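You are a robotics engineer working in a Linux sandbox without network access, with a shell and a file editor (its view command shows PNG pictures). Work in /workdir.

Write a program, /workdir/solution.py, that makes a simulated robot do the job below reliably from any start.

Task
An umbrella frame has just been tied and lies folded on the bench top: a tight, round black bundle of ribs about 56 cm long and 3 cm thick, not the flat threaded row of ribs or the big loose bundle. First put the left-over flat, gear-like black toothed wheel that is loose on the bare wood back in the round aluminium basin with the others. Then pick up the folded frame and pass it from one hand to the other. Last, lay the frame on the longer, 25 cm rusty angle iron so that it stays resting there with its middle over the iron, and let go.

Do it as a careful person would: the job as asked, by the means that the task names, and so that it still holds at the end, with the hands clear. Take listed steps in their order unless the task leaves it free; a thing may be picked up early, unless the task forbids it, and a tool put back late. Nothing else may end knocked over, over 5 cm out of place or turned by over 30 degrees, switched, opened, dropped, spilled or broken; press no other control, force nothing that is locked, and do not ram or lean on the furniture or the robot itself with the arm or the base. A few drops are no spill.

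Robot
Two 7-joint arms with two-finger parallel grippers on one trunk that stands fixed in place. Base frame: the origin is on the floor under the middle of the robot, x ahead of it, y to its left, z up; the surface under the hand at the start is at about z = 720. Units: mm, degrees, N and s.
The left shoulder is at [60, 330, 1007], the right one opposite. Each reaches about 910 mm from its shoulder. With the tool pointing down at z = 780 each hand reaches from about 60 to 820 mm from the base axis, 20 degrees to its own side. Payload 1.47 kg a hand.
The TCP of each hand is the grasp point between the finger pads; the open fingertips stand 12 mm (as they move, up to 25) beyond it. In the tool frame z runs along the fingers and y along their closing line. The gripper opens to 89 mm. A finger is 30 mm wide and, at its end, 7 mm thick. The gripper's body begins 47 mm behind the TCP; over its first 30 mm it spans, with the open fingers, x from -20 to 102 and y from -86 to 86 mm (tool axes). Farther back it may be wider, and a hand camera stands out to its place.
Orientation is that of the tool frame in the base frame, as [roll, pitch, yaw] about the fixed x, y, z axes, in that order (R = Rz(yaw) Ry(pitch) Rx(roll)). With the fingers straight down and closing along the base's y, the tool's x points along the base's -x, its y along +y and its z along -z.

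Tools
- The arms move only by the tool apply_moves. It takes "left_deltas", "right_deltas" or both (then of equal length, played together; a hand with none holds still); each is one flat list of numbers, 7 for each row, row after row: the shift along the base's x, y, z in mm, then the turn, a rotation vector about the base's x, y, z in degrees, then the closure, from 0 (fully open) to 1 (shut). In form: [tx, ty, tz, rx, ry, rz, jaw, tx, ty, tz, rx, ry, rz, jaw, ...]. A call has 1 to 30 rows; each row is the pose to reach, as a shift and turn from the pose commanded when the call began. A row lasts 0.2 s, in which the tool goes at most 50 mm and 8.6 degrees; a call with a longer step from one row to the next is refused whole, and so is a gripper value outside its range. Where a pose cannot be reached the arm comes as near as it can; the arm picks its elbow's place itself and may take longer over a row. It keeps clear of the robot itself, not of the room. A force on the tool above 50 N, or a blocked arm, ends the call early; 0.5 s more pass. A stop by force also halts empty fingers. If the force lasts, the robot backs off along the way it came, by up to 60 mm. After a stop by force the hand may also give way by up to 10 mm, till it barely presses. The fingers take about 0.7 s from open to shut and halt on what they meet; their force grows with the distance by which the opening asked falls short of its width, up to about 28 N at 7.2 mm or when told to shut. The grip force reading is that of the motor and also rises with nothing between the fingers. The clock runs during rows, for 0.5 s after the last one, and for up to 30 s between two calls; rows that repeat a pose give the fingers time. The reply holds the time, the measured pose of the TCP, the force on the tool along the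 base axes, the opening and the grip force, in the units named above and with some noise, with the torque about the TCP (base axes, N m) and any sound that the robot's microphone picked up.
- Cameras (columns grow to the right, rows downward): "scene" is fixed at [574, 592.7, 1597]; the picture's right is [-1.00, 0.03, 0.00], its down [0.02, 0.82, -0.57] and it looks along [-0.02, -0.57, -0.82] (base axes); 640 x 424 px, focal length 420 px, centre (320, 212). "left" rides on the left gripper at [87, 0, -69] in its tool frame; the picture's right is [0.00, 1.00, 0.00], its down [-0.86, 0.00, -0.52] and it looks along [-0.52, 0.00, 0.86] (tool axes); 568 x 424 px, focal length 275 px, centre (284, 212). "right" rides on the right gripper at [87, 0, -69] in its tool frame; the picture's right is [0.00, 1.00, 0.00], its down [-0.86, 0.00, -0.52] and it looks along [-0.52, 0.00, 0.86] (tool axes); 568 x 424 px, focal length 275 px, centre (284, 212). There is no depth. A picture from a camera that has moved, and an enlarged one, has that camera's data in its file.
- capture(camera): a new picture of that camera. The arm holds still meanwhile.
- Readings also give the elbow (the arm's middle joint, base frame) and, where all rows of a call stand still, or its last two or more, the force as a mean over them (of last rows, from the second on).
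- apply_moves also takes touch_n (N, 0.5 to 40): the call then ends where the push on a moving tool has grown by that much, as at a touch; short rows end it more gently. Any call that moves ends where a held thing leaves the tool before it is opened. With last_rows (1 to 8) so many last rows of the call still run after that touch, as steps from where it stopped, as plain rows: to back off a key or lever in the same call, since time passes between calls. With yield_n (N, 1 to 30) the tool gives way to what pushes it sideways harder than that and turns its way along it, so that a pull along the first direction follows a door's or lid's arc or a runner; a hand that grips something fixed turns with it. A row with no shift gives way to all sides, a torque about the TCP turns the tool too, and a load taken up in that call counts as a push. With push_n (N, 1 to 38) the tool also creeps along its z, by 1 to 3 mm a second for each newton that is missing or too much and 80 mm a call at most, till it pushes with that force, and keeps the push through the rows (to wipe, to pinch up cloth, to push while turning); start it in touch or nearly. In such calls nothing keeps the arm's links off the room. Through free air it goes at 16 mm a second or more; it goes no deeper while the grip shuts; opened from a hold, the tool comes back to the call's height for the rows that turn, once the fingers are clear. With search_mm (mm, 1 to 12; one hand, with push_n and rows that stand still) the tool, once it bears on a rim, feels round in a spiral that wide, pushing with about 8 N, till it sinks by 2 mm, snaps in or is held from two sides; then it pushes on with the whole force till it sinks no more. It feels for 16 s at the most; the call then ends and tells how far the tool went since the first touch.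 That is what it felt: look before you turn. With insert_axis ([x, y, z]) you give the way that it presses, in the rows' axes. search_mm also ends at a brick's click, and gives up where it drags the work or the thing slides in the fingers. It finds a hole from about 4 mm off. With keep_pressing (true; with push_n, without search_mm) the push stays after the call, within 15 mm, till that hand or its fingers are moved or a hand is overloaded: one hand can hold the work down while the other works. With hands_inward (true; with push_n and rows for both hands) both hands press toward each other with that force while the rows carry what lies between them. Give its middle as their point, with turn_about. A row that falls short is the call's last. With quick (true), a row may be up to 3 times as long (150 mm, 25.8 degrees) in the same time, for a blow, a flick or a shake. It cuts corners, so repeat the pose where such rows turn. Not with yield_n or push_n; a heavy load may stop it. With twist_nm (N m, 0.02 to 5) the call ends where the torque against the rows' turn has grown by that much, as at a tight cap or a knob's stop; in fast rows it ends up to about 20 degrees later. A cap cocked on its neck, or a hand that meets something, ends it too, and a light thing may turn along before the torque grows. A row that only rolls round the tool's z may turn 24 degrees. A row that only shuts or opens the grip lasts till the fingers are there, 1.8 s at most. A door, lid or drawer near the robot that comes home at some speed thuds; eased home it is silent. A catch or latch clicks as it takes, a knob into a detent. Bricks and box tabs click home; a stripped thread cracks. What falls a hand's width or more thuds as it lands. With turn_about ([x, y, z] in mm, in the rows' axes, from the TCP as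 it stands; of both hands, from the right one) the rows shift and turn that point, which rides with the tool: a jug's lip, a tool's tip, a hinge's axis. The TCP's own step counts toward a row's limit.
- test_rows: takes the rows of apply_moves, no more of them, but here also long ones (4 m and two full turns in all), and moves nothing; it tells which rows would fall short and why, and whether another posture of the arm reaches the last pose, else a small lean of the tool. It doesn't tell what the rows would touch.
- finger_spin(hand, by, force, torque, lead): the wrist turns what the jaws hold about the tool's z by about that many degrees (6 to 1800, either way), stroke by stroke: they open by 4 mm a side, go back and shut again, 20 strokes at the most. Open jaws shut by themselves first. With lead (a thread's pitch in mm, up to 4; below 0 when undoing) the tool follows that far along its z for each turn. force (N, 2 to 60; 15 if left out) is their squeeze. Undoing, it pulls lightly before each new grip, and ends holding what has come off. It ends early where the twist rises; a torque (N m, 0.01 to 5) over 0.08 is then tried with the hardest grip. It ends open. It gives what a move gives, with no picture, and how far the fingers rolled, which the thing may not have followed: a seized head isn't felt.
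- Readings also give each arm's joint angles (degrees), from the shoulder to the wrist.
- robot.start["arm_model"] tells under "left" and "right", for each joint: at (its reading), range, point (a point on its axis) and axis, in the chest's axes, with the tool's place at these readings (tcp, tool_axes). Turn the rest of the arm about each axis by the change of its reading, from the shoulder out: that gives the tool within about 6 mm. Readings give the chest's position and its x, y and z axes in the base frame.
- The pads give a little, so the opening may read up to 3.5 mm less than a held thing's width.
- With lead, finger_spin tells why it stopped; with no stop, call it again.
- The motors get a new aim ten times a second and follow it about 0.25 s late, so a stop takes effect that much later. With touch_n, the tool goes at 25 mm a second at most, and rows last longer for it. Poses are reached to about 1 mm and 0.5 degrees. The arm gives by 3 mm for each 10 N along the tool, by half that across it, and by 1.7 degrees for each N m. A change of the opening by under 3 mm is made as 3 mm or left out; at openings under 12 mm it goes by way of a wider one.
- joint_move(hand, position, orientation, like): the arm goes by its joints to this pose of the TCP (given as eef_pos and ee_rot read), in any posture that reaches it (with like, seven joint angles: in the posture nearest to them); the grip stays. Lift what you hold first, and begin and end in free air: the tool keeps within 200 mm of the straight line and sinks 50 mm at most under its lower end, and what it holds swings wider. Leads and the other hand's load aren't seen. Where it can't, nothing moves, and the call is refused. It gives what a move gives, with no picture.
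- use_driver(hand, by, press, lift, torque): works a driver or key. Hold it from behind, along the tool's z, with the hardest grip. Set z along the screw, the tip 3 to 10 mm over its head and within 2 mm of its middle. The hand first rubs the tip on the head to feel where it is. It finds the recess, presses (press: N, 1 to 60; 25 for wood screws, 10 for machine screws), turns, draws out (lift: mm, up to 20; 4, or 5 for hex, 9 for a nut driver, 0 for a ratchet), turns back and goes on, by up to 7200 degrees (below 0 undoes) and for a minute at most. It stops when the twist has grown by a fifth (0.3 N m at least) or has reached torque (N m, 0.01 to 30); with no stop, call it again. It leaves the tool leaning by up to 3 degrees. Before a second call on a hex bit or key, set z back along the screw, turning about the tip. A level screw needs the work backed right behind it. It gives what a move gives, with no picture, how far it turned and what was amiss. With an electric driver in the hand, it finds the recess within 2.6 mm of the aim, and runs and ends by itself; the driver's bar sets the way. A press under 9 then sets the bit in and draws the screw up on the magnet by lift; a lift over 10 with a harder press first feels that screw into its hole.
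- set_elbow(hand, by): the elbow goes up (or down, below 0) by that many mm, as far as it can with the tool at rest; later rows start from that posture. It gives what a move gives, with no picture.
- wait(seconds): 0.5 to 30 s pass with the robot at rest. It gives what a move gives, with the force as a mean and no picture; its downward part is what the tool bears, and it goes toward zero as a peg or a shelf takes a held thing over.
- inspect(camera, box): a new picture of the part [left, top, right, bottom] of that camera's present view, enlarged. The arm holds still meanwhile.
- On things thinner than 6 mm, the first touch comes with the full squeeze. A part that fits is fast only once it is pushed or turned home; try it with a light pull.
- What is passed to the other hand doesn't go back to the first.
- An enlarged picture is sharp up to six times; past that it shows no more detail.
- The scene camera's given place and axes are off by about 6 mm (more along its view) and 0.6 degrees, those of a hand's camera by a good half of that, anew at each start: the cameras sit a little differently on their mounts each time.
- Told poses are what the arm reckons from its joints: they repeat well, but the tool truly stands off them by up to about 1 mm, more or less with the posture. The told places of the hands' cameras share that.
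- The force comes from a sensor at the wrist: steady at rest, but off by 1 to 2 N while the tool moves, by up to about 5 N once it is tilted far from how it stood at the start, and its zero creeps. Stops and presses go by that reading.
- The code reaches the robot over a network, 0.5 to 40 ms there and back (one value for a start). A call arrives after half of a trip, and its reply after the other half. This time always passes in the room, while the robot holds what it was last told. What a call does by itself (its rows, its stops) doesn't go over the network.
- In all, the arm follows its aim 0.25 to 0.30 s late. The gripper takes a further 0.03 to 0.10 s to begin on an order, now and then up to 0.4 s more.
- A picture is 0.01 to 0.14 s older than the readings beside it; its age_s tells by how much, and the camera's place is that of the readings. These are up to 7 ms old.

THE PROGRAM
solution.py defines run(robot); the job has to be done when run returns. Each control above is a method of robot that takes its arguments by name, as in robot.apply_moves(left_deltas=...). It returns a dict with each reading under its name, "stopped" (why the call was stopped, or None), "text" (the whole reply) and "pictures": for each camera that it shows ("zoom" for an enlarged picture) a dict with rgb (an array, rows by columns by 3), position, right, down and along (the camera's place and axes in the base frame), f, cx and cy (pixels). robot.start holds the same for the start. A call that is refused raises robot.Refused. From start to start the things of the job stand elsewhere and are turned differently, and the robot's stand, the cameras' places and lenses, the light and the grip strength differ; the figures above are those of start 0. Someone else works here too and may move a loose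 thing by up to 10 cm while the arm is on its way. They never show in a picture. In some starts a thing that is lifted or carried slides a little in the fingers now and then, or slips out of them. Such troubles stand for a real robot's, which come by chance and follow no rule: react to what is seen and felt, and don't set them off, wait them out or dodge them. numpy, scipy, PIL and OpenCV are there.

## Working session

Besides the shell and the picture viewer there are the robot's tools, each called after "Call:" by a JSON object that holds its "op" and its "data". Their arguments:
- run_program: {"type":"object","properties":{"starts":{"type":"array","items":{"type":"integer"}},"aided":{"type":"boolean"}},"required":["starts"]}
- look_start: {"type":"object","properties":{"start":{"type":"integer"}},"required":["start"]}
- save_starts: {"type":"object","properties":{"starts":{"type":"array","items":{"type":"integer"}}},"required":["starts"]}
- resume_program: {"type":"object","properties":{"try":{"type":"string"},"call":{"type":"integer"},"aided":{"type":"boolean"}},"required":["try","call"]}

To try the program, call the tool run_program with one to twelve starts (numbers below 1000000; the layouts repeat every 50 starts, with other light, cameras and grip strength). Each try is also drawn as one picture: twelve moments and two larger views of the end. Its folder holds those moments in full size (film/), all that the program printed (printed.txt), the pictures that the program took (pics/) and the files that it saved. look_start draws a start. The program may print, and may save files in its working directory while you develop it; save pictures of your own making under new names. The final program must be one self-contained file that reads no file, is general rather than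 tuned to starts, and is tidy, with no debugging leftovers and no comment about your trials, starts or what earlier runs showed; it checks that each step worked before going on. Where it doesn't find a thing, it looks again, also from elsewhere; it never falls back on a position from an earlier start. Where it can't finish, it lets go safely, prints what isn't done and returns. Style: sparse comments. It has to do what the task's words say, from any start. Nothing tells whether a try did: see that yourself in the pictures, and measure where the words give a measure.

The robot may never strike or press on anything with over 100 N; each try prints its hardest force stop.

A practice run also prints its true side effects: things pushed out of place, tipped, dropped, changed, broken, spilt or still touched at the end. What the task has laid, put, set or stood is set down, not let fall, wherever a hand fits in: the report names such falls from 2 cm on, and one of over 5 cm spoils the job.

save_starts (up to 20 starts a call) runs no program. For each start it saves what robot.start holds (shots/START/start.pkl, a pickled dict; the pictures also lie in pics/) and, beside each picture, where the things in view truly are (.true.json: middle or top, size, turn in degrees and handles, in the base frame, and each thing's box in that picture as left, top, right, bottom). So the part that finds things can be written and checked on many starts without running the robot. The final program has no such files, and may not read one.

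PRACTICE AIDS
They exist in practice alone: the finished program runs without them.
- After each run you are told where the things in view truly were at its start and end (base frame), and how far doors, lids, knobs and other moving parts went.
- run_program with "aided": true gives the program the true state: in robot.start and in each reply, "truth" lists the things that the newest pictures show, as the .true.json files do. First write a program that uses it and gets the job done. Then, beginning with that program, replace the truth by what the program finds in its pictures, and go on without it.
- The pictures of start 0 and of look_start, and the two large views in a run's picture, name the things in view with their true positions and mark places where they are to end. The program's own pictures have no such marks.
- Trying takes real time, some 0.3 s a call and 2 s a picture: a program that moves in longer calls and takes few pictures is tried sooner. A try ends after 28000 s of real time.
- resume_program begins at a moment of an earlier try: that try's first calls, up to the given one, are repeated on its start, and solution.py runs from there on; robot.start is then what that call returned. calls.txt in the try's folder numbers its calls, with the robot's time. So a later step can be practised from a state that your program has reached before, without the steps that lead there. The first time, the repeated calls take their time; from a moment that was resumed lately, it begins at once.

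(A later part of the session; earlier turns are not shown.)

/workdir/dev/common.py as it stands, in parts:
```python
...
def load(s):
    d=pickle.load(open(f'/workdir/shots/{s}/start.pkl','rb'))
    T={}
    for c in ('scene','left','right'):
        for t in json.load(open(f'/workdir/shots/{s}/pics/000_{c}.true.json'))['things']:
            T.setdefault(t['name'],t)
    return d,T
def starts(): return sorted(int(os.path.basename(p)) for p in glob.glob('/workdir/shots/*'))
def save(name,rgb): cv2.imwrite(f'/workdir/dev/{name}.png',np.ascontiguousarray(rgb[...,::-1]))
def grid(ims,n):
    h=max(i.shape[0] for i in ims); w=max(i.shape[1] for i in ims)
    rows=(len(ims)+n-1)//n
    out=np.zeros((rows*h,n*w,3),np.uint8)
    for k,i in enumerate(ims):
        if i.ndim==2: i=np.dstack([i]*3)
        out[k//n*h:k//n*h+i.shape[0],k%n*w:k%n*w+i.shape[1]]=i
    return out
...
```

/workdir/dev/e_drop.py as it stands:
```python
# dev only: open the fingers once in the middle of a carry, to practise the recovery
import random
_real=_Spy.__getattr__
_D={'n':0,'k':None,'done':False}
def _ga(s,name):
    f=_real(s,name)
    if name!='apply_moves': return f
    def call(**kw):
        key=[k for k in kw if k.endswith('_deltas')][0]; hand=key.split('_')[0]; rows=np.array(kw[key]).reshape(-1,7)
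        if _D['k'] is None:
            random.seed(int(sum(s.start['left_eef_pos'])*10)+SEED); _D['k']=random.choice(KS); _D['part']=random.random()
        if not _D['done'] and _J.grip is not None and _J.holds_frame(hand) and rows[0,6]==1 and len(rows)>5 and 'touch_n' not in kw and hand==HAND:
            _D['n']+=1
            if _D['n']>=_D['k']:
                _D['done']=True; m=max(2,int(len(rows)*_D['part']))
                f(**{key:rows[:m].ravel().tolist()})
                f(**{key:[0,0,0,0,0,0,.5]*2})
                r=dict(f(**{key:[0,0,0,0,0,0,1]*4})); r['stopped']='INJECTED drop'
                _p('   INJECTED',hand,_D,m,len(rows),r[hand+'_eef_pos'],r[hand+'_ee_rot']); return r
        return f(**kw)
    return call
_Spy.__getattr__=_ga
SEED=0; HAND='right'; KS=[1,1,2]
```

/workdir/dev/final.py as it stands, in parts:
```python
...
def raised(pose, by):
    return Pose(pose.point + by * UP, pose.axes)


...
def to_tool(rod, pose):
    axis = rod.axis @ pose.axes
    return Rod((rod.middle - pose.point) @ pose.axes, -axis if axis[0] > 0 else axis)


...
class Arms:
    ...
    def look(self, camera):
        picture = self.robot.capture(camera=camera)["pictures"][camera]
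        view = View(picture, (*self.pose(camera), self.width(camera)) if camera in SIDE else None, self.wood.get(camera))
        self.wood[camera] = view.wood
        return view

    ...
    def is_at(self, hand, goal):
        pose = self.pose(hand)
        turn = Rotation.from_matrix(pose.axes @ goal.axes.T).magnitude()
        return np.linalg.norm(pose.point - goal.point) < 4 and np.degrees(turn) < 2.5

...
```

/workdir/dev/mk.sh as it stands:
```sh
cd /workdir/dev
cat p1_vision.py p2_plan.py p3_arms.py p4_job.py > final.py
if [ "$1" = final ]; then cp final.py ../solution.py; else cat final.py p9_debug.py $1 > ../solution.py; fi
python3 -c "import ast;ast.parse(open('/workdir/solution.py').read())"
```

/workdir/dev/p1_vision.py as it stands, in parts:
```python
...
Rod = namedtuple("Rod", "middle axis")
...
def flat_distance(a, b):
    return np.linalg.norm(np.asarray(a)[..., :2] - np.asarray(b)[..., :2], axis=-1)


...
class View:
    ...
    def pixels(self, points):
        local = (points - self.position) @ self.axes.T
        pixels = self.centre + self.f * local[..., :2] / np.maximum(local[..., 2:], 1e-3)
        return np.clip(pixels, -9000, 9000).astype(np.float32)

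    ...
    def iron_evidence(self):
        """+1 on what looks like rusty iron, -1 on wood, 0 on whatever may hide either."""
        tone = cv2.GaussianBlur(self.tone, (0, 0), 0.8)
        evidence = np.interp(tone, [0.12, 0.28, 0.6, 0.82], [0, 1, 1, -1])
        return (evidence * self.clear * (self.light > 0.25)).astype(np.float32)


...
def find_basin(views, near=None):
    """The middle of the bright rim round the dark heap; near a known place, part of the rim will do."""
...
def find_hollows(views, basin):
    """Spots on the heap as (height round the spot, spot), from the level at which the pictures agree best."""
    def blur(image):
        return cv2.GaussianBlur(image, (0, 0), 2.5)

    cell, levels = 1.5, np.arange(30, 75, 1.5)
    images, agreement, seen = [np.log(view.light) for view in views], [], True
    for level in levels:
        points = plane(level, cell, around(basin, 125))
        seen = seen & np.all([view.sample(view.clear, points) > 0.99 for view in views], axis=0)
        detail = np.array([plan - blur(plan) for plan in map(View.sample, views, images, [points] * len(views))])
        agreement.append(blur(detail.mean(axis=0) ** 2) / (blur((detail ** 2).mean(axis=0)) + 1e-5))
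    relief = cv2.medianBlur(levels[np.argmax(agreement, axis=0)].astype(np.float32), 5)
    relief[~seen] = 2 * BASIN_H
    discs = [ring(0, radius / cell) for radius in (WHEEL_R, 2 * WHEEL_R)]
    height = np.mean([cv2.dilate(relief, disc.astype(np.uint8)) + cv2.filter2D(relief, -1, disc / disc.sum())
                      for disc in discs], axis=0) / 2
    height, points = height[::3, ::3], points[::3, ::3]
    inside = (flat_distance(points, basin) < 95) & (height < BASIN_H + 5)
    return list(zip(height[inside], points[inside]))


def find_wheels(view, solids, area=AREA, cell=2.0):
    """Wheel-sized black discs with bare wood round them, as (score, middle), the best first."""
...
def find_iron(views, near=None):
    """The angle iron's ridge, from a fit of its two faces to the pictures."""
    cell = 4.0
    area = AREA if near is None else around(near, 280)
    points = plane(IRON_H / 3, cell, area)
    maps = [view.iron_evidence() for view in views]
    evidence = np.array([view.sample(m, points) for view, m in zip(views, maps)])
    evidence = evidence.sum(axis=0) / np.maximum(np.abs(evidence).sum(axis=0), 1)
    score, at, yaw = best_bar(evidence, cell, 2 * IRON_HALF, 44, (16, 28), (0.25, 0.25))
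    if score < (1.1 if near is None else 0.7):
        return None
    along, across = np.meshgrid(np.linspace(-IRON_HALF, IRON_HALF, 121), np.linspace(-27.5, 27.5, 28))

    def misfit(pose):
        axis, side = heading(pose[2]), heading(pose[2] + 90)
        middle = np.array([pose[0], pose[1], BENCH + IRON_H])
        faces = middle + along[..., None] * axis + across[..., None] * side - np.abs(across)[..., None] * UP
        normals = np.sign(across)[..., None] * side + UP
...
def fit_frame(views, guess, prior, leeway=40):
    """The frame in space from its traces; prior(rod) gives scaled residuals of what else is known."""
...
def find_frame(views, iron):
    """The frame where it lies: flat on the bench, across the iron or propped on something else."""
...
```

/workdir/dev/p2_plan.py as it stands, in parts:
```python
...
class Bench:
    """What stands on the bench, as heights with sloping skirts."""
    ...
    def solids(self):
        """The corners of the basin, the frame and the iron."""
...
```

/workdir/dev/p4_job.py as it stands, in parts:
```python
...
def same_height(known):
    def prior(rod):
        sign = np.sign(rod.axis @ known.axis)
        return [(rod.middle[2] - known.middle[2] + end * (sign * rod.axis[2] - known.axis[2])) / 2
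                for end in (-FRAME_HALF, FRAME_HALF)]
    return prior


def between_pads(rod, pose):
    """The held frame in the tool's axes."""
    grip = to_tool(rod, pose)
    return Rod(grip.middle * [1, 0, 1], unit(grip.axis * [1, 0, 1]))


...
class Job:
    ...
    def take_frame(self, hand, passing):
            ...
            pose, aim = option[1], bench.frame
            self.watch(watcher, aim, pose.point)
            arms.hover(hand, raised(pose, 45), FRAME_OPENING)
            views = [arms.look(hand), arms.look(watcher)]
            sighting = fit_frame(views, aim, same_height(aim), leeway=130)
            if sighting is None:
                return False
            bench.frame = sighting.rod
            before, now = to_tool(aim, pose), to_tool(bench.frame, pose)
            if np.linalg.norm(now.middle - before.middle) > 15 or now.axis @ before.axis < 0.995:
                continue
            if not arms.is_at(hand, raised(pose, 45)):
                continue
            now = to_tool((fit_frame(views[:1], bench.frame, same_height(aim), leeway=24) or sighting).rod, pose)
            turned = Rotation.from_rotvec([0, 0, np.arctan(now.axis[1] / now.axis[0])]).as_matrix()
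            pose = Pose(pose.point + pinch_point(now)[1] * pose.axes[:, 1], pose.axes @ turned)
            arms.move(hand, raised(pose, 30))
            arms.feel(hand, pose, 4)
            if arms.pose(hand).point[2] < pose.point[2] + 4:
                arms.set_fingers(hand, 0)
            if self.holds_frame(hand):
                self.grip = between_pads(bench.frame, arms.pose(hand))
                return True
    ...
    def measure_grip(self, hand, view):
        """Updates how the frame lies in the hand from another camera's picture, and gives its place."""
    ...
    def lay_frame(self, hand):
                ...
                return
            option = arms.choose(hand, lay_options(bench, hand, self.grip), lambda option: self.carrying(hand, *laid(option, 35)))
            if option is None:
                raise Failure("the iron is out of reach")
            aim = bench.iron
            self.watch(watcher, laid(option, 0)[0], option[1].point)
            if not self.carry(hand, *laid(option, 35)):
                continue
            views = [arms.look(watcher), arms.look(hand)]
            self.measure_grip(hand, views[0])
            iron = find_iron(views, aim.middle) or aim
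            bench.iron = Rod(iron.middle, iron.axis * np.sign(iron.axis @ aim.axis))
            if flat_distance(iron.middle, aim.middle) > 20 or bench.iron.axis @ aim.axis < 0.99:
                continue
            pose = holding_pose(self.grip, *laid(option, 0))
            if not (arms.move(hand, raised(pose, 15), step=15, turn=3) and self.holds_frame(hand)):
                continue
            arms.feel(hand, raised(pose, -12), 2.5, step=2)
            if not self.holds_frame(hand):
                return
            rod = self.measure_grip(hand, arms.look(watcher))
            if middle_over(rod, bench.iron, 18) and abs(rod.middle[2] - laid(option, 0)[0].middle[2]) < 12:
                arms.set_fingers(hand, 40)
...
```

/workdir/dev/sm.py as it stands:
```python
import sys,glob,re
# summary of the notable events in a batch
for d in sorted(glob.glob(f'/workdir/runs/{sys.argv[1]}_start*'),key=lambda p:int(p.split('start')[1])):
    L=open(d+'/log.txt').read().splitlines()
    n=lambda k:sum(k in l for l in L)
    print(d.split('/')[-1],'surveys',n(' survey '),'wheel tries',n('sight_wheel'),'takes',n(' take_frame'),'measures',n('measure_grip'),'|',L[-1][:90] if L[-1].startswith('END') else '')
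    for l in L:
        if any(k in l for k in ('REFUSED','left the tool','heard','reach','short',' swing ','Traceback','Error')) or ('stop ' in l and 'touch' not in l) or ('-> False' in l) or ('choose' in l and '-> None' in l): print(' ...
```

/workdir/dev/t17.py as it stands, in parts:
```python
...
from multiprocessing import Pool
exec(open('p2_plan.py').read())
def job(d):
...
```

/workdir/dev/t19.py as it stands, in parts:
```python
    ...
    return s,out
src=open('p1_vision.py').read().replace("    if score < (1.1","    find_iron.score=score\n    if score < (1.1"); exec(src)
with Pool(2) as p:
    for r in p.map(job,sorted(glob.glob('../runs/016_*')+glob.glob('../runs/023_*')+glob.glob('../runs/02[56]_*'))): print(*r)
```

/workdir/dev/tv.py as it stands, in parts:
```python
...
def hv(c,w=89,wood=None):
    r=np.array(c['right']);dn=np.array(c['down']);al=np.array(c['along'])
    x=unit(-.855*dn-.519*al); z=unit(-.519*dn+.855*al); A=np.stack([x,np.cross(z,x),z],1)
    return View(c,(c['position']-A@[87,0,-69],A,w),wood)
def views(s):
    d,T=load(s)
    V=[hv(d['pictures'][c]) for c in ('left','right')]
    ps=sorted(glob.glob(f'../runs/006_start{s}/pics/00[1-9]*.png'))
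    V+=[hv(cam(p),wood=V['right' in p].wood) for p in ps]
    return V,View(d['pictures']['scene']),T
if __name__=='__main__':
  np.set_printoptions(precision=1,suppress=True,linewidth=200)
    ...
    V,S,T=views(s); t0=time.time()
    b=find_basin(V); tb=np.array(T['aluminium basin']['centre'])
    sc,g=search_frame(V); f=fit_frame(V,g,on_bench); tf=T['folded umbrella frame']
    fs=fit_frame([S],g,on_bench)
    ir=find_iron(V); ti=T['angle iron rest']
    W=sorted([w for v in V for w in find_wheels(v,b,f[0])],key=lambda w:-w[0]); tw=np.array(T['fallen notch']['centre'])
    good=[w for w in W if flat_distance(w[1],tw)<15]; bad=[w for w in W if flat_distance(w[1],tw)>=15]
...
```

```bash
cd /workdir/dev; python3 - <<'E'
s=open('p4_job.py').read()
s=s.replace('''            views = [arms.look(watcher), arms.look(hand)]
            self.measure_grip(hand, views[0])
            iron = find_iron(views, aim.middle) or aim
            bench.iron = Rod(iron.middle, iron.axis * np.sign(iron.axis @ aim.axis))
            if flat_distance(iron.middle, aim.middle) > 20 or bench.iron.axis @ aim.axis < 0.99:
                continue
''','''            view = arms.look(watcher)
            self.measure_grip(hand, view)
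            bench.iron = find_iron([view], aim.middle) or aim
            if has_moved(aim, bench.iron):
                continue
            bench.iron = Rod((aim.middle + bench.iron.middle) / 2, aim.axis)
''')
s=s.replace('''            before, now = to_tool(aim, pose), to_tool(bench.frame, pose)
            if np.linalg.norm(now.middle - before.middle) > 15 or now.axis @ before.axis < 0.995:
                continue
            if not arms.is_at(hand, raised(pose, 45)):
                continue
            now = to_tool((fit_frame(views[:1], bench.frame, same_height(aim), leeway=24) or sighting).rod, pose)
''','''            if has_moved(aim, bench.frame) or not arms.is_at(hand, raised(pose, 45)):
                continue
            # The near picture tells best where the frame's line is, the earlier ones where its middle is.
            line = (fit_frame(views[:1], bench.frame, same_height(aim), leeway=24) or sighting).rod
            slide = (0.7 * aim.middle + 0.3 * bench.frame.middle - line.middle) @ line.axis
            bench.frame = Rod(line.middle + slide * line.axis, line.axis)
            now = to_tool(bench.frame, pose)
''')
s=s.replace('''def between_pads(rod, pose):''','''def has_moved(before, now):
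    return flat_distance(before.middle, now.middle) > 16 or abs(before.axis @ now.axis) < 0.997


def between_pads(rod, pose):''')
open('p4_job.py','w').write(s)
s=open('p1_vision.py').read()
s=s.replace("(1.1 if near is None else 0.7)","(1.1 if near is None else 0.9)")
open('p1_vision.py','w').write(s)
s=open('e_drop.py').read()
s=s.replace("SEED=0; HAND='right'; KS=[1,1,2]","SEED=0; HAND='left'; KS=[1]").replace("len(rows)>5","len(rows)>3").replace("_D['part']=random.random()","_D['part']=random.uniform(.5,1)")
open('e_drop.py','w').write(s)
E
sh mk.sh e_drop.py
```

```text
(no output)
```

Call:
{"op": "save_starts", "data": {"starts": [50,51,52,53,54,55,56,57,59,60,61,62,63,65,66,67,68,69,71,72]}}

```text
shots/50: start.pkl, pics/000_scene.true.json, pics/000_right.true.json, pics/000_left.true.json
shots/51: start.pkl, pics/000_scene.true.json, pics/000_right.true.json, pics/000_left.true.json
shots/52: start.pkl, pics/000_scene.true.json, pics/000_right.true.json, pics/000_left.true.json
shots/53: start.pkl, pics/000_scene.true.json, pics/000_right.true.json, pics/000_left.true.json
shots/54: start.pkl, pics/000_scene.true.json, pics/000_right.true.json, pics/000_left.true.json
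shots/55: start.pkl, pics/000_scene.true.json, pics/000_right.true.json, pics/000_left.true.json
shots/56: start.pkl, pics/000_scene.true.json, pics/000_right.true.json, pics/000_left.true.json
shots/57: start.pkl, pics/000_scene.true.json, pics/000_right.true.json, pics/000_left.true.json
shots/59: start.pkl, pics/000_scene.true.json, pics/000_right.true.json, pics/000_left.true.json
shots/60: start.pkl, pics/000_scene.true.json, pics/000_right.true.json, pics/000_left.true.json
shots/61: start.pkl, pics/000_scene.true.json, pics/000_right.true.json, pics/000_left.true.json
shots/62: start.pkl, pics/000_scene.true.json, pics/000_right.true.json, pics/000_left.true.json
shots/63: start.pkl, pics/000_scene.true.json, pics/000_right.true.json, pics/000_left.true.json
shots/65: start.pkl, pics/000_scene.true.json, pics/000_right.true.json, pics/000_left.true.json
shots/66: start.pkl, pics/000_scene.true.json, pics/000_right.true.json, pics/000_left.true.json
shots/67: start.pkl, pics/000_scene.true.json, pics/000_right.true.json, pics/000_left.true.json
shots/68: start.pkl, pics/000_scene.true.json, pics/000_right.true.json, pics/000_left.true.json
shots/69: start.pkl, pics/000_scene.true.json, pics/000_right.true.json, pics/000_left.true.json
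shots/71: start.pkl, pics/000_scene.true.json, pics/000_right.true.json, pics/000_left.true.json
shots/72: start.pkl, pics/000_scene.true.json, pics/000_right.true.json, pics/000_left.true.json
```

Call:
{"op": "save_starts", "data": {"starts": [100,101,102,103,104,105,106,107,108,109,110,111,112,113,114,115,116,117,118,119]}}

```text
shots/100: start.pkl, pics/000_scene.true.json, pics/000_right.true.json, pics/000_left.true.json
shots/101: start.pkl, pics/000_scene.true.json, pics/000_right.true.json, pics/000_left.true.json
shots/102: start.pkl, pics/000_scene.true.json, pics/000_right.true.json, pics/000_left.true.json
shots/103: start.pkl, pics/000_scene.true.json, pics/000_right.true.json, pics/000_left.true.json
shots/104: start.pkl, pics/000_scene.true.json, pics/000_right.true.json, pics/000_left.true.json
shots/105: start.pkl, pics/000_scene.true.json, pics/000_right.true.json, pics/000_left.true.json
shots/106: start.pkl, pics/000_scene.true.json, pics/000_right.true.json, pics/000_left.true.json
shots/107: start.pkl, pics/000_scene.true.json, pics/000_right.true.json, pics/000_left.true.json
shots/108: start.pkl, pics/000_scene.true.json, pics/000_right.true.json, pics/000_left.true.json
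shots/109: start.pkl, pics/000_scene.true.json, pics/000_right.true.json, pics/000_left.true.json
shots/110: start.pkl, pics/000_scene.true.json, pics/000_right.true.json, pics/000_left.true.json
shots/111: start.pkl, pics/000_scene.true.json, pics/000_right.true.json, pics/000_left.true.json
shots/112: start.pkl, pics/000_scene.true.json, pics/000_right.true.json, pics/000_left.true.json
shots/113: start.pkl, pics/000_scene.true.json, pics/000_right.true.json, pics/000_left.true.json
shots/114: start.pkl, pics/000_scene.true.json, pics/000_right.true.json, pics/000_left.true.json
shots/115: start.pkl, pics/000_scene.true.json, pics/000_right.true.json, pics/000_left.true.json
shots/116: start.pkl, pics/000_scene.true.json, pics/000_right.true.json, pics/000_left.true.json
shots/117: start.pkl, pics/000_scene.true.json, pics/000_right.true.json, pics/000_left.true.json
shots/118: start.pkl, pics/000_scene.true.json, pics/000_right.true.json, pics/000_left.true.json
shots/119: start.pkl, pics/000_scene.true.json, pics/000_right.true.json, pics/000_left.true.json
```

```bash
cd /workdir/dev; cat > t20.py <<'E'
from tv import *
from multiprocessing import Pool
np.set_printoptions(precision=0,suppress=True,linewidth=200)
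exec(open('p2_plan.py').read())
exec(open('p1_vision.py').read().replace("    if score < (1.1","    find_iron.score=score\n    if score < (1.1"))
def job(s):
    d,T=load(s); V=[hv(d['pictures'][c]) for c in ('left','right')]
    B=Bench(); B.basin=find_basin(V); B.iron=i=find_iron(V); sc=find_iron.score; B.frame=f=find_frame(V,i)
    ti,tf,tw=T['angle iron rest'],T['folded umbrella frame'],T['fallen notch']['centre']
    if B.basin is None: return s,'NO BASIN'
    W=sorted([w for v in V for w in find_wheels(v,B.solids())],key=lambda w:-w[0])
    good=[round(w[0],2) for w in W if flat_distance(w[1],tw)<15]; bad=[round(w[0],2) for w in W if flat_distance(w[1],tw)>=15]
    return s,'B%.0f'%flat_distance(B.basin,T['aluminium basin']['centre']),'I%.2f'%sc,i and '%.0f'%flat_distance(i.middle,ti['centre']),'F',f and '%.0f'%flat_distance(f.middle,tf['centre']),'W',good[:1],bad[:1],['%.2f'%v.wood[0] for v in V]
if __name__=='__main__':
  with Pool(2) as p:
    R=p.map(job,[s for s in starts() if s>=50])
  for a,b in zip(R[::2],R[1::2]): print(*a,' | ',*b)
E
python3 t20.py | tr -d "'"
```

```text
50 B4 I1.48 6 F 4 W [0.95] [0.66] [0.64, 0.61]  |  51 B4 I1.47 4 F 1 W [0.96] [0.65] [0.48, 0.51]
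52 B3 I1.37 2 F 3 W [0.97] [0.63] [0.53, 0.61]  |  53 B4 I1.30 6 F 4 W [0.96] [0.62] [0.64, 0.61]
54 B4 I1.24 4 F 1 W [0.97] [0.67] [0.57, 0.67]  |  55 B13 I1.35 9 F 4 W [0.99] [0.64] [0.53, 0.60]
56 B4 I1.39 2 F 2 W [0.97] [0.65] [0.58, 0.53]  |  57 B7 I1.46 4 F 4 W [0.97] [0.67] [0.54, 0.49]
59 B3 I1.30 5 F None W [0.98] [0.63] [0.51, 0.51]  |  60 B2 I1.13 10 F 2 W [0.96] [0.62] [0.60, 0.72]
61 B4 I1.39 4 F 4 W [0.93] [0.62] [0.74, 0.63]  |  62 B4 I1.50 2 F 3 W [0.95] [0.67] [0.58, 0.51]
63 B7 I1.47 4 F 4 W [0.96] [0.64] [0.48, 0.62]  |  65 B2 I1.14 2 F 4 W [0.98] [0.65] [0.56, 0.41]
66 B4 I1.49 4 F 3 W [0.96] [0.66] [0.54, 0.41]  |  67 B3 I1.44 2 F 4 W [0.95] [0.63] [0.61, 0.64]
68 B4 I1.48 2 F 2 W [0.97] [0.65] [0.61, 0.57]  |  69 B6 I1.22 4 F 2 W [0.97] [0.67] [0.55, 0.66]
71 B6 I1.04 None F 1 W [0.99] [0.61] [0.70, 0.52]  |  72 B8 I1.44 5 F 2 W [0.94] [0.66] [0.61, 0.59]
100 B2 I1.38 8 F 1 W [0.94] [0.65] [0.56, 0.54]  |  101 B2 I1.48 7 F 3 W [0.97] [0.63] [0.71, 0.59]
102 B6 I1.28 3 F 5 W [0.98] [0.64] [0.64, 0.61]  |  103 B4 I1.35 5 F 3 W [0.97] [0.64] [0.58, 0.53]
104 B0 I1.38 0 F 1 W [0.95] [0.66] [0.63, 0.64]  |  105 B0 I1.37 3 F 2 W [0.99] [0.66] [0.52, 0.53]
106 B9 I1.08 None F 1 W [0.96] [0.65] [0.57, 0.59]  |  107 B4 I1.45 5 F 4 W [0.97] [0.66] [0.60, 0.46]
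108 B3 I1.41 2 F 3 W [] [0.65] [0.67, 0.57]  |  109 B6 I1.36 3 F 3 W [0.98] [0.64] [0.48, 0.55]
110 B4 I0.99 None F 5 W [0.99] [0.63] [0.50, 0.53]  |  111 B6 I1.13 5 F 3 W [0.97] [0.66] [0.54, 0.55]
112 B4 I1.41 5 F 3 W [0.99] [0.64] [0.62, 0.63]  |  113 B6 I1.46 8 F 6 W [0.96] [0.67] [0.60, 0.57]
114 B3 I1.41 3 F 5 W [0.95] [0.66] [0.56, 0.55]  |  115 B4 I1.40 5 F 3 W [0.97] [0.65] [0.75, 0.58]
116 B4 I1.21 6 F 1 W [0.95] [0.91] [0.70, 0.61]  |  117 B6 I1.42 1 F 2 W [0.97] [0.64] [0.51, 0.55]
118 B4 I1.49 6 F 1 W [0.98] [0.66] [0.64, 0.73]  |  119 B2 I0.93 None F 2 W [0.97] [0.63] [0.57, 0.59]
```

Call:
{"op": "run_program", "data": {"starts": [123,101,104,109,113], "aided": true}}

```text
start 123: the program ran to its end; ended at 175 s after 98 calls; force stops 0; side effects: none; picture: runs/029_start123/film.png
truly, at the start (base frame, mm): fallen notch middle [436.0, -188.0, 726.0], turned 1.0 degrees; aluminium basin middle [550.0, 198.0, 750.0], turned -90.0 degrees; folded umbrella frame middle [390.0, -220.0, 733.0], turned -90.0 degrees; angle iron rest middle [699.0, -386.0, 734.0], turned 90.0 degrees; threaded umbrella rib middle [287.0, 122.0, 722.0], turned 95.0 degrees; threaded umbrella rib middle [282.0, 121.0, 722.0], turned 95.0 degrees; threaded umbrella rib middle [277.0, 121.0, 722.0], turned 95.0 degrees; threaded umbrella rib middle [272.0, 121.0, 722.0], turned 95.0 degrees; threaded umbrella rib middle [268.0, 120.0, 722.0], turned 95.0 degrees; threaded umbrella rib middle [263.0, 120.0, 722.0], turned 95.0 degrees; threaded umbrella rib middle [258.0, 119.0, 722.0], turned 95.0 degrees; threaded umbrella rib middle [253.0, 119.0, 722.0], turned 95.0 degrees; yellow long-shanked nippers middle [375.0, 276.0, 725.0], turned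 -107.0 degrees; handle of the yellow long-shanked nippers middle [345.0, 281.0, 725.0], turned to 15.0 degrees (shut 0.0, open 15.0); stretcher middle [275.0, 265.0, 724.0], turned to -0.0 degrees (shut 0.0, open 165.0); stretcher middle [270.0, 265.0, 724.0], turned to -0.0 degrees (shut 0.0, open 165.0)
truly, at the end (base frame, mm): fallen notch middle [468.0, 192.0, 780.0], turned 53.0 degrees; aluminium basin middle [550.0, 198.0, 750.0], turned -90.0 degrees; folded umbrella frame middle [685.0, -377.0, 760.0], turned -4.0 degrees; angle iron rest middle [699.0, -386.0, 734.0], turned 90.0 degrees; yellow long-shanked nippers middle [375.0, 276.0, 725.0], turned -107.0 degrees; handle of the yellow long-shanked nippers middle [345.0, 281.0, 725.0], turned to 15.0 degrees (shut 0.0, open 15.0); microfibre cloth middle [882.0, -332.0, 723.0], its own corners [[783.0, -229.0, 725.0], [778.0, -426.0, 723.0], [976.0, -432.0, 723.0], [981.0, -235.0, 724.0]], 100% lying open; grey-green phone middle [705.0, 435.0, 738.0], turned -79.0 degrees; threaded umbrella rib middle [287.0, 122.0, 722.0], turned 95.0 degrees
truly, parts that move: handle of the yellow long-shanked nippers turns from 0 (shut) to 15 (open) degrees: 15 at the start, 15 to 15 on the way, 15 at the end; stretcher turns from 0 (shut) to 165 (open) degrees: -0 at the start, -0 to -0 on the way, -0 at the end; stretcher turns from 0 (shut) to 165 (open) degrees: -0 at the start, -0 to -0 on the way, -0 at the end; spare end of the tie wire of the set turns from -130 (shut) to 130 (open) degrees: 0 at the start, 0 to 0 on the way, 0 at the end; tie wire of the set turns from -130 (shut) to 130 (open) degrees: -0 at the start, -0 to -0 on the way, -0 at the end; stretcher turns from 0 (shut) to 165 (open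) degrees: -0 at the start, -0 to -0 on the way, -0 at the end; stretcher turns from 0 (shut) to 165 (open) degrees: -0 at the start, -0 to -0 on the way, -0 at the end; stretcher turns from 0 (shut) to 165 (open) degrees: -0 at the start, -0 to -0 on the way, -0 at the end
END across 14.0 along 9.0 z 760 skew -4 tilt 6 wheel r 82 z 780

start 101: the program ran to its end; ended at 172 s after 97 calls; force stops 0; side effects: none; picture: runs/029_start101/film.png
truly, at the start (base frame, mm): fallen notch middle [676.0, -123.0, 726.0], turned -167.0 degrees; aluminium basin middle [550.0, 248.0, 750.0], turned -90.0 degrees; folded umbrella frame middle [390.0, -170.0, 733.0], turned -90.0 degrees; angle iron rest middle [541.0, -462.0, 734.0], turned -159.0 degrees; threaded umbrella rib middle [287.0, 172.0, 722.0], turned 95.0 degrees; threaded umbrella rib middle [282.0, 171.0, 722.0], turned 95.0 degrees; threaded umbrella rib middle [277.0, 171.0, 722.0], turned 95.0 degrees; threaded umbrella rib middle [272.0, 171.0, 722.0], turned 95.0 degrees; threaded umbrella rib middle [268.0, 170.0, 722.0], turned 95.0 degrees; threaded umbrella rib middle [263.0, 170.0, 722.0], turned 95.0 degrees; threaded umbrella rib middle [258.0, 169.0, 722.0], turned 95.0 degrees; threaded umbrella rib middle [253.0, 169.0, 722.0], turned 95.0 degrees; yellow long-shanked nippers middle [375.0, 326.0, 725.0], turned -107.0 degrees; handle of the yellow long-shanked nippers middle [345.0, 331.0, 725.0], turned to 15.0 degrees (shut 0.0, open 15.0); stretcher middle [275.0, 315.0, 724.0], turned to -0.0 degrees (shut 0.0, open 165.0); stretcher middle [270.0, 315.0, 724.0], turned to -0.0 degrees (shut 0.0, open 165.0)
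truly, at the end (base frame, mm): fallen notch middle [474.0, 222.0, 775.0], turned -40.0 degrees; aluminium basin middle [550.0, 248.0, 750.0], turned -90.0 degrees; folded umbrella frame middle [539.0, -456.0, 760.0], turned -74.0 degrees; angle iron rest middle [541.0, -462.0, 734.0], turned -159.0 degrees; yellow long-shanked nippers middle [375.0, 326.0, 725.0], turned -107.0 degrees; microfibre cloth middle [882.0, -282.0, 723.0], its own corners [[783.0, -179.0, 725.0], [778.0, -376.0, 723.0], [976.0, -382.0, 723.0], [981.0, -185.0, 724.0]], 100% lying open; handle of the yellow long-shanked nippers middle [345.0, 331.0, 725.0], turned to 15.0 degrees (shut 0.0, open 15.0); threaded umbrella rib middle [287.0, 172.0, 722.0], turned 95.0 degrees
truly, parts that move: handle of the yellow long-shanked nippers turns from 0 (shut) to 15 (open) degrees: 15 at the start, 15 to 15 on the way, 15 at the end; stretcher turns from 0 (shut) to 165 (open) degrees: -0 at the start, -0 to -0 on the way, -0 at the end; stretcher turns from 0 (shut) to 165 (open) degrees: -0 at the start, -0 to -0 on the way, -0 at the end; stretcher turns from 0 (shut) to 165 (open) degrees: -0 at the start, -0 to -0 on the way, -0 at the end; stretcher turns from 0 (shut) to 165 (open) degrees: -0 at the start, -0 to -0 on the way, -0 at the end; stretcher turns from 0 (shut) to 165 (open) degrees: -0 at the start, -0 to -0 on the way, -0 at the end; stretcher turns from 0 (shut) to 165 (open) degrees: -0 at the start, -0 to -0 on the way, -0 at the end; stretcher turns from 0 (shut) to 165 (open) degrees: -0 at the start, -0 to -0 on the way, -0 at the end
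END across -6.3 along -0.3 z 760 skew -5 tilt 6 wheel r 80 z 775

start 104: the program ran to its end; ended at 169 s after 97 calls; force stops 0; side effects: none; picture: runs/029_start104/film.png
truly, at the start (base frame, mm): fallen notch middle [587.0, -14.0, 726.0], turned 177.0 degrees; aluminium basin middle [600.0, 248.0, 750.0], turned -90.0 degrees; folded umbrella frame middle [440.0, -170.0, 733.0], turned -90.0 degrees; angle iron rest middle [662.0, -274.0, 734.0], turned 160.0 degrees; threaded umbrella rib middle [337.0, 172.0, 722.0], turned 95.0 degrees; threaded umbrella rib middle [332.0, 171.0, 722.0], turned 95.0 degrees; threaded umbrella rib middle [327.0, 171.0, 722.0], turned 95.0 degrees; threaded umbrella rib middle [322.0, 171.0, 722.0], turned 95.0 degrees; threaded umbrella rib middle [318.0, 170.0, 722.0], turned 95.0 degrees; threaded umbrella rib middle [313.0, 170.0, 722.0], turned 95.0 degrees; threaded umbrella rib middle [308.0, 169.0, 722.0], turned 95.0 degrees; threaded umbrella rib middle [303.0, 169.0, 722.0], turned 95.0 degrees; yellow long-shanked nippers middle [425.0, 326.0, 725.0], turned -107.0 degrees; handle of the yellow long-shanked nippers middle [395.0, 331.0, 725.0], turned to 15.0 degrees (shut 0.0, open 15.0); stretcher middle [325.0, 315.0, 724.0], turned to -0.0 degrees (shut 0.0, open 165.0); stretcher middle [320.0, 315.0, 724.0], turned to -0.0 degrees (shut 0.0, open 165.0)
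truly, at the end (base frame, mm): fallen notch middle [536.0, 229.0, 776.0], turned -162.0 degrees; aluminium basin middle [600.0, 248.0, 750.0], turned -90.0 degrees; folded umbrella frame middle [660.0, -284.0, 760.0], turned -105.0 degrees; angle iron rest middle [662.0, -274.0, 734.0], turned 160.0 degrees; yellow long-shanked nippers middle [425.0, 326.0, 725.0], turned -107.0 degrees; threaded umbrella rib middle [337.0, 172.0, 722.0], turned 95.0 degrees; threaded umbrella rib middle [332.0, 171.0, 722.0], turned 95.0 degrees; threaded umbrella rib middle [327.0, 171.0, 722.0], turned 95.0 degrees; handle of the yellow long-shanked nippers middle [395.0, 331.0, 725.0], turned to 15.0 degrees (shut 0.0, open 15.0); threaded umbrella rib middle [322.0, 171.0, 722.0], turned 95.0 degrees; threaded umbrella rib middle [318.0, 170.0, 722.0], turned 95.0 degrees; threaded umbrella rib middle [313.0, 170.0, 722.0], turned 95.0 degrees; threaded umbrella rib middle [308.0, 169.0, 722.0], turned 95.0 degrees; threaded umbrella rib middle [303.0, 169.0, 722.0], turned 95.0 degrees
truly, parts that move: handle of the yellow long-shanked nippers turns from 0 (shut) to 15 (open) degrees: 15 at the start, 15 to 15 on the way, 15 at the end; stretcher turns from 0 (shut) to 165 (open) degrees: -0 at the start, -0 to -0 on the way, -0 at the end; stretcher turns from 0 (shut) to 165 (open) degrees: -0 at the start, -0 to -0 on the way, -0 at the end; stretcher turns from 0 (shut) to 165 (open) degrees: -0 at the start, -0 to -0 on the way, -0 at the end; stretcher turns from 0 (shut) to 165 (open) degrees: -0 at the start, -0 to -0 on the way, -0 at the end; stretcher turns from 0 (shut) to 165 (open) degrees: -0 at the start, -0 to -0 on the way, -0 at the end; spare end of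 the tie wire of the set turns from -130 (shut) to 130 (open) degrees: 0 at the start, 0 to 0 on the way, -0 at the end; spare end of the tie wire of the set turns from -130 (shut) to 130 (open) degrees: 0 at the start, 0 to 0 on the way, 0 at the end
END across 10.1 along -1.5 z 760 skew 5 tilt 6 wheel r 67 z 776

start 109: the program ran to its end; ended at 168 s after 97 calls; force stops 0; side effects: none; picture: runs/029_start109/film.png
truly, at the start (base frame, mm): fallen notch middle [446.0, -203.0, 726.0], turned -112.0 degrees; aluminium basin middle [550.0, 198.0, 750.0], turned -90.0 degrees; folded umbrella frame middle [390.0, -220.0, 733.0], turned -90.0 degrees; angle iron rest middle [600.0, -117.0, 734.0], turned 6.0 degrees; yellow long-shanked nippers middle [375.0, 276.0, 725.0], turned -107.0 degrees; threaded umbrella rib middle [287.0, 122.0, 722.0], turned 95.0 degrees; threaded umbrella rib middle [282.0, 121.0, 722.0], turned 95.0 degrees; handle of the yellow long-shanked nippers middle [345.0, 281.0, 725.0], turned to 15.0 degrees (shut 0.0, open 15.0); threaded umbrella rib middle [277.0, 121.0, 722.0], turned 95.0 degrees; threaded umbrella rib middle [272.0, 121.0, 722.0], turned 95.0 degrees; threaded umbrella rib middle [268.0, 120.0, 722.0], turned 95.0 degrees; threaded umbrella rib middle [263.0, 120.0, 722.0], turned 95.0 degrees; threaded umbrella rib middle [258.0, 119.0, 722.0], turned 95.0 degrees; threaded umbrella rib middle [253.0, 119.0, 722.0], turned 95.0 degrees; clear rivet box middle [374.0, 414.0, 732.0], turned -98.0 degrees
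truly, at the end (base frame, mm): fallen notch middle [537.0, 107.0, 779.0], turned -100.0 degrees; aluminium basin middle [550.0, 198.0, 750.0], turned -90.0 degrees; folded umbrella frame middle [593.0, -123.0, 760.0], turned -120.0 degrees; angle iron rest middle [600.0, -117.0, 734.0], turned 6.0 degrees; handle of the yellow long-shanked nippers middle [345.0, 281.0, 725.0], turned to 15.0 degrees (shut 0.0, open 15.0); microfibre cloth middle [882.0, -332.0, 723.0], its own corners [[783.0, -229.0, 725.0], [778.0, -426.0, 723.0], [976.0, -432.0, 723.0], [981.0, -235.0, 724.0]], 100% lying open; grey-green phone middle [705.0, 435.0, 738.0], turned -79.0 degrees; threaded umbrella rib middle [287.0, 122.0, 722.0], turned 95.0 degrees
truly, parts that move: handle of the yellow long-shanked nippers turns from 0 (shut) to 15 (open) degrees: 15 at the start, 15 to 15 on the way, 15 at the end; stretcher turns from 0 (shut) to 165 (open) degrees: -0 at the start, -0 to -0 on the way, -0 at the end; stretcher turns from 0 (shut) to 165 (open) degrees: -0 at the start, -0 to -0 on the way, -0 at the end; spare end of the tie wire of the set turns from -130 (shut) to 130 (open) degrees: 0 at the start, 0 to 0 on the way, 0 at the end; spare end of the tie wire of the set turns from -130 (shut) to 130 (open) degrees: 0 at the start, 0 to 0 on the way, 0 at the end; spare end of the tie wire of the set turns from -130 (shut) to 130 (open) degrees: -0 at the start, -0 to -0 on the way, -0 at the end; spare end of the tie wire of the set turns from -130 (shut) to 130 (open) degrees: -0 at the start, -0 to -0 on the way, -0 at the end; spare end of the tie wire of the set turns from -130 (shut) to 130 (open) degrees: 0 at the start, 0 to 0 on the way, 0 at the end
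END across -5.2 along -7.6 z 760 skew -36 tilt 7 wheel r 92 z 779

start 113: the program ran to its end; ended at 172 s after 99 calls; force stops 0; side effects: none; picture: runs/029_start113/film.png
truly, at the start (base frame, mm): fallen notch middle [645.0, 29.0, 726.0], turned 168.0 degrees; aluminium basin middle [600.0, 298.0, 750.0], turned -90.0 degrees; folded umbrella frame middle [440.0, -120.0, 733.0], turned -90.0 degrees; angle iron rest middle [782.0, -54.0, 734.0], turned -8.0 degrees; yellow long-shanked nippers middle [425.0, 376.0, 725.0], turned -107.0 degrees; threaded umbrella rib middle [337.0, 222.0, 722.0], turned 95.0 degrees; threaded umbrella rib middle [332.0, 221.0, 722.0], turned 95.0 degrees; threaded umbrella rib middle [327.0, 221.0, 722.0], turned 95.0 degrees; threaded umbrella rib middle [322.0, 221.0, 722.0], turned 95.0 degrees; handle of the yellow long-shanked nippers middle [395.0, 381.0, 725.0], turned to 15.0 degrees (shut 0.0, open 15.0); threaded umbrella rib middle [318.0, 220.0, 722.0], turned 95.0 degrees; threaded umbrella rib middle [313.0, 220.0, 722.0], turned 95.0 degrees; threaded umbrella rib middle [308.0, 219.0, 722.0], turned 95.0 degrees; threaded umbrella rib middle [303.0, 219.0, 722.0], turned 95.0 degrees; stretcher middle [325.0, 365.0, 724.0], turned to -0.0 degrees (shut 0.0, open 165.0); stretcher middle [320.0, 365.0, 724.0], turned to -0.0 degrees (shut 0.0, open 165.0)
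truly, at the end (base frame, mm): fallen notch middle [532.0, 269.0, 777.0], turned -158.0 degrees; aluminium basin middle [600.0, 298.0, 750.0], turned -90.0 degrees; folded umbrella frame middle [781.0, -62.0, 760.0], turned -103.0 degrees; angle iron rest middle [782.0, -54.0, 734.0], turned -8.0 degrees; threaded umbrella rib middle [337.0, 222.0, 722.0], turned 95.0 degrees; yellow long-shanked nippers middle [425.0, 376.0, 725.0], turned -107.0 degrees; threaded umbrella rib middle [332.0, 221.0, 722.0], turned 95.0 degrees; threaded umbrella rib middle [327.0, 221.0, 722.0], turned 95.0 degrees; threaded umbrella rib middle [322.0, 221.0, 722.0], turned 95.0 degrees; threaded umbrella rib middle [318.0, 220.0, 722.0], turned 95.0 degrees; threaded umbrella rib middle [313.0, 220.0, 722.0], turned 95.0 degrees; threaded umbrella rib middle [308.0, 219.0, 722.0], turned 95.0 degrees; threaded umbrella rib middle [303.0, 219.0, 722.0], turned 95.0 degrees; handle of the yellow long-shanked nippers middle [395.0, 381.0, 725.0], turned to 15.0 degrees (shut 0.0, open 15.0)
truly, parts that move: handle of the yellow long-shanked nippers turns from 0 (shut) to 15 (open) degrees: 15 at the start, 15 to 15 on the way, 15 at the end; stretcher turns from 0 (shut) to 165 (open) degrees: -0 at the start, -0 to -0 on the way, -0 at the end; stretcher turns from 0 (shut) to 165 (open) degrees: -0 at the start, -0 to -0 on the way, -0 at the end; stretcher turns from 0 (shut) to 165 (open) degrees: -0 at the start, -0 to -0 on the way, -0 at the end; spare end of the tie wire of the set turns from -130 (shut) to 130 (open) degrees: 0 at the start, 0 to 0 on the way, 0 at the end; spare end of the tie wire of the set turns from -130 (shut) to 130 (open) degrees: 0 at the start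, 0 to 0 on the way, 0 at the end; spare end of the tie wire of the set turns from -130 (shut) to 130 (open) degrees: 0 at the start, 0 to 0 on the way, 0 at the end; spare end of the tie wire of the set turns from -130 (shut) to 130 (open) degrees: -0 at the start, -0 to -0 on the way, -0 at the end
END across -8.1 along 0.1 z 760 skew -5 tilt 6 wheel r 74 z 777
```

```bash
cd /workdir/dev; cat > t21.py <<'E'
from tv import *
np.set_printoptions(precision=0,suppress=True,linewidth=200)
exec(open('p2_plan.py').read())
ims=[]
d,T=load(116); V=[hv(d['pictures'][c]) for c in ('left','right')]
B=Bench(); B.basin=find_basin(V); B.iron=i=find_iron(V); B.frame=f=find_frame(V,i)
for c,v in zip(('left','right'),V):
    W=find_wheels(v,B.solids()); print(c,W,T['fallen notch']['centre'])
    im=d['pictures'][c]['rgb'].copy()
    for s,m in W:
        if s>.7: cv2.circle(im,tuple(int(x) for x in v.pixels(m)),16,(0,255,0),1)
    ims.append(cv2.resize(im,(400,300)))
for s in (119,110,71):
    d,T=load(s); v=hv(d['pictures']['right']); e=v.iron_evidence()
    ims+=[cv2.resize(d['pictures']['right']['rgb'],(400,300)),cv2.resize((np.dstack([e.clip(0,1),0*e,(-e).clip(0,1)])*255).astype(np.uint8),(400,300))]
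save('g0',grid(ims,4))
E
python3 t21.py; python3 sm.py 029 | cut -c1-150 | grep -v -E "release|carry|pass_frame"
```

```text
left [(0.908821165561676, array([ 560., -124.,  727.])), (0.6439565420150757, array([437., 426., 727.])), (0.4197787642478943, array([1029.,  366.,  727.])), (0.32570987939834595, array([409., 399., 726.]))] [562.0, -140.0, 726.0]
right [(0.949005126953125, array([ 563., -144.,  727.])), (0.3487154245376587, array([ 985., -385.,  727.]))] [562.0, -140.0, 726.0]
029_start101 surveys 4 wheel tries 1 takes 2 measures 3 | END across -6.3 along -0.3 z 760 skew -5 tilt 6 wheel r 80 z 775
029_start104 surveys 4 wheel tries 1 takes 2 measures 3 | END across 10.1 along -1.5 z 760 skew 5 tilt 6 wheel r 67 z 776
      #46 apply_moves heard thud
029_start109 surveys 4 wheel tries 1 takes 2 measures 3 | END across -5.2 along -7.6 z 760 skew -36 tilt 7 wheel r 92 z 779
029_start113 surveys 4 wheel tries 2 takes 2 measures 3 | END across -8.1 along 0.1 z 760 skew -5 tilt 6 wheel r 74 z 777
029_start123 surveys 4 wheel tries 1 takes 2 measures 3 | END across 14.0 along 9.0 z 760 skew -4 tilt 6 wheel r 82 z 780
      #46 apply_moves heard thud
```

View /workdir/dev/g0.png

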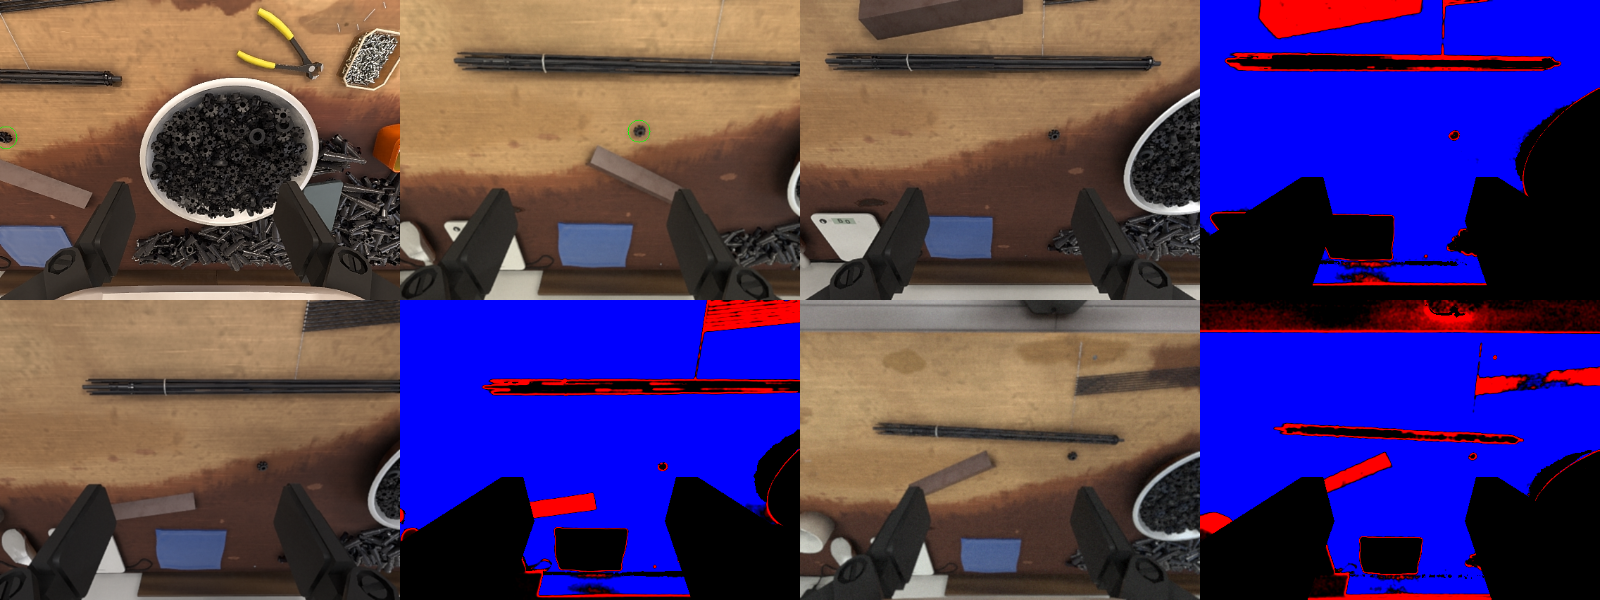

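```bash
cd /workdir/dev; python3 - <<'E'
from common import *
import collections
N=collections.OrderedDict()
for s in range(30):
    for c in ('scene','left','right'):
        for t in json.load(open(f'/workdir/shots/{s}/pics/000_{c}.true.json'))['things']:
            if t['name'] not in N: N[t['name']]=(s,t['centre'],t.get('size'))
for k,v in N.items(): print(k,*v)
for s in range(30):
    T=load(s)[1]; b=np.array(T['aluminium basin']['centre'])
    print(s,*[(int(T[n]['centre'][0]),int(T[n]['centre'][1]),int(T[n]['yaw'])) for n in ('fallen notch','folded umbrella frame','angle iron rest')],b[:2],end=' | ' if s%2==0 else '\n')
E
```

```text
fallen notch 0 [771.0, -120.0, 726.0] [24.0, 24.0, 13.0]
aluminium basin 0 [650.0, 248.0, 750.0] [320.0, 320.0, 60.0]
folded umbrella frame 0 [490.0, -170.0, 733.0] [560.0, 26.0, 26.0]
angle iron rest 0 [675.0, -266.0, 734.0] [241.0, 56.0, 28.0]
threaded umbrella rib 0 [372.0, 171.0, 722.0] [537.0, 4.0, 3.0]
stretcher 0 [360.0, 314.0, 724.0] None
yellow long-shanked nippers 1 [375.0, 326.0, 725.0] [140.0, 33.0, 10.0]
handle of the yellow long-shanked nippers 2 [345.0, 381.0, 725.0] None
clear rivet box 25 [374.0, 464.0, 732.0] [70.0, 80.0, 24.0]
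0 (771, -120, -131) (490, -170, -90) (675, -266, 137) [650. 248.] | 1 (676, -123, -167) (390, -170, -90) (541, -462, -159) [550. 248.]
2 (537, -46, -7) (390, -120, -90) (715, -230, 102) [550. 298.] | 3 (548, -81, -109) (440, -170, -90) (544, -446, -67) [600. 248.]
4 (587, -14, 177) (440, -170, -90) (662, -274, 160) [600. 248.] | 5 (397, 40, -94) (440, -170, -90) (525, -173, -86) [600. 248.]
6 (484, -89, -163) (440, -170, -90) (667, -436, 23) [600. 248.] | 7 (448, 5, -110) (490, -170, -90) (702, -128, 29) [650. 248.]
8 (822, 105, -81) (490, -120, -90) (642, -208, 36) [650. 298.] | 9 (446, -203, -112) (390, -220, -90) (600, -117, 6) [550. 198.]
10 (612, -165, 137) (440, -220, -90) (744, -432, 101) [600. 198.] | 11 (606, -145, -120) (490, -170, -90) (740, -438, 46) [650. 248.]
12 (592, -71, -102) (440, -170, -90) (758, -141, -99) [600. 248.] | 13 (645, 29, 168) (440, -120, -90) (782, -54, -8) [600. 298.]
14 (784, -40, 144) (490, -220, -90) (660, -165, -24) [650. 198.] | 15 (403, 189, -51) (440, -120, -90) (663, -308, 155) [600. 298.]
16 (562, -140, 79) (445, -162, -91) (679, -130, 60) [600. 298.] | 17 (524, -232, 117) (390, -220, -90) (549, -395, -109) [550. 198.]
18 (384, 63, 153) (440, -120, -90) (622, -209, -107) [600. 298.] | 19 (529, -46, -138) (390, -170, -90) (313, -248, 99) [550. 248.]
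20 (692, -55, 104) (440, -120, -90) (694, -393, -53) [600. 298.] | 21 (557, -72, -147) (494, -247, -93) (622, -377, 117) [650. 248.]
22 (519, -40, 119) (390, -120, -90) (702, -68, -72) [550. 298.] | 23 (436, -188, 1) (390, -220, -90) (699, -386, 90) [550. 198.]
24 (746, -97, 166) (440, -220, -90) (657, -328, -158) [600. 198.] | 25 (334, -45, 65) (390, -170, -90) (656, -66, -124) [550. 248.]
26 (519, -106, -118) (440, -220, -90) (637, -463, -168) [600. 198.] | 27 (644, -149, 113) (390, -220, -90) (607, -363, -72) [550. 198.]
28 (658, 42, -39) (390, -170, -90) (622, -192, 149) [550. 248.] | 29 (685, -12, -147) (490, -170, -90) (724, -217, 102) [650. 248.]
```

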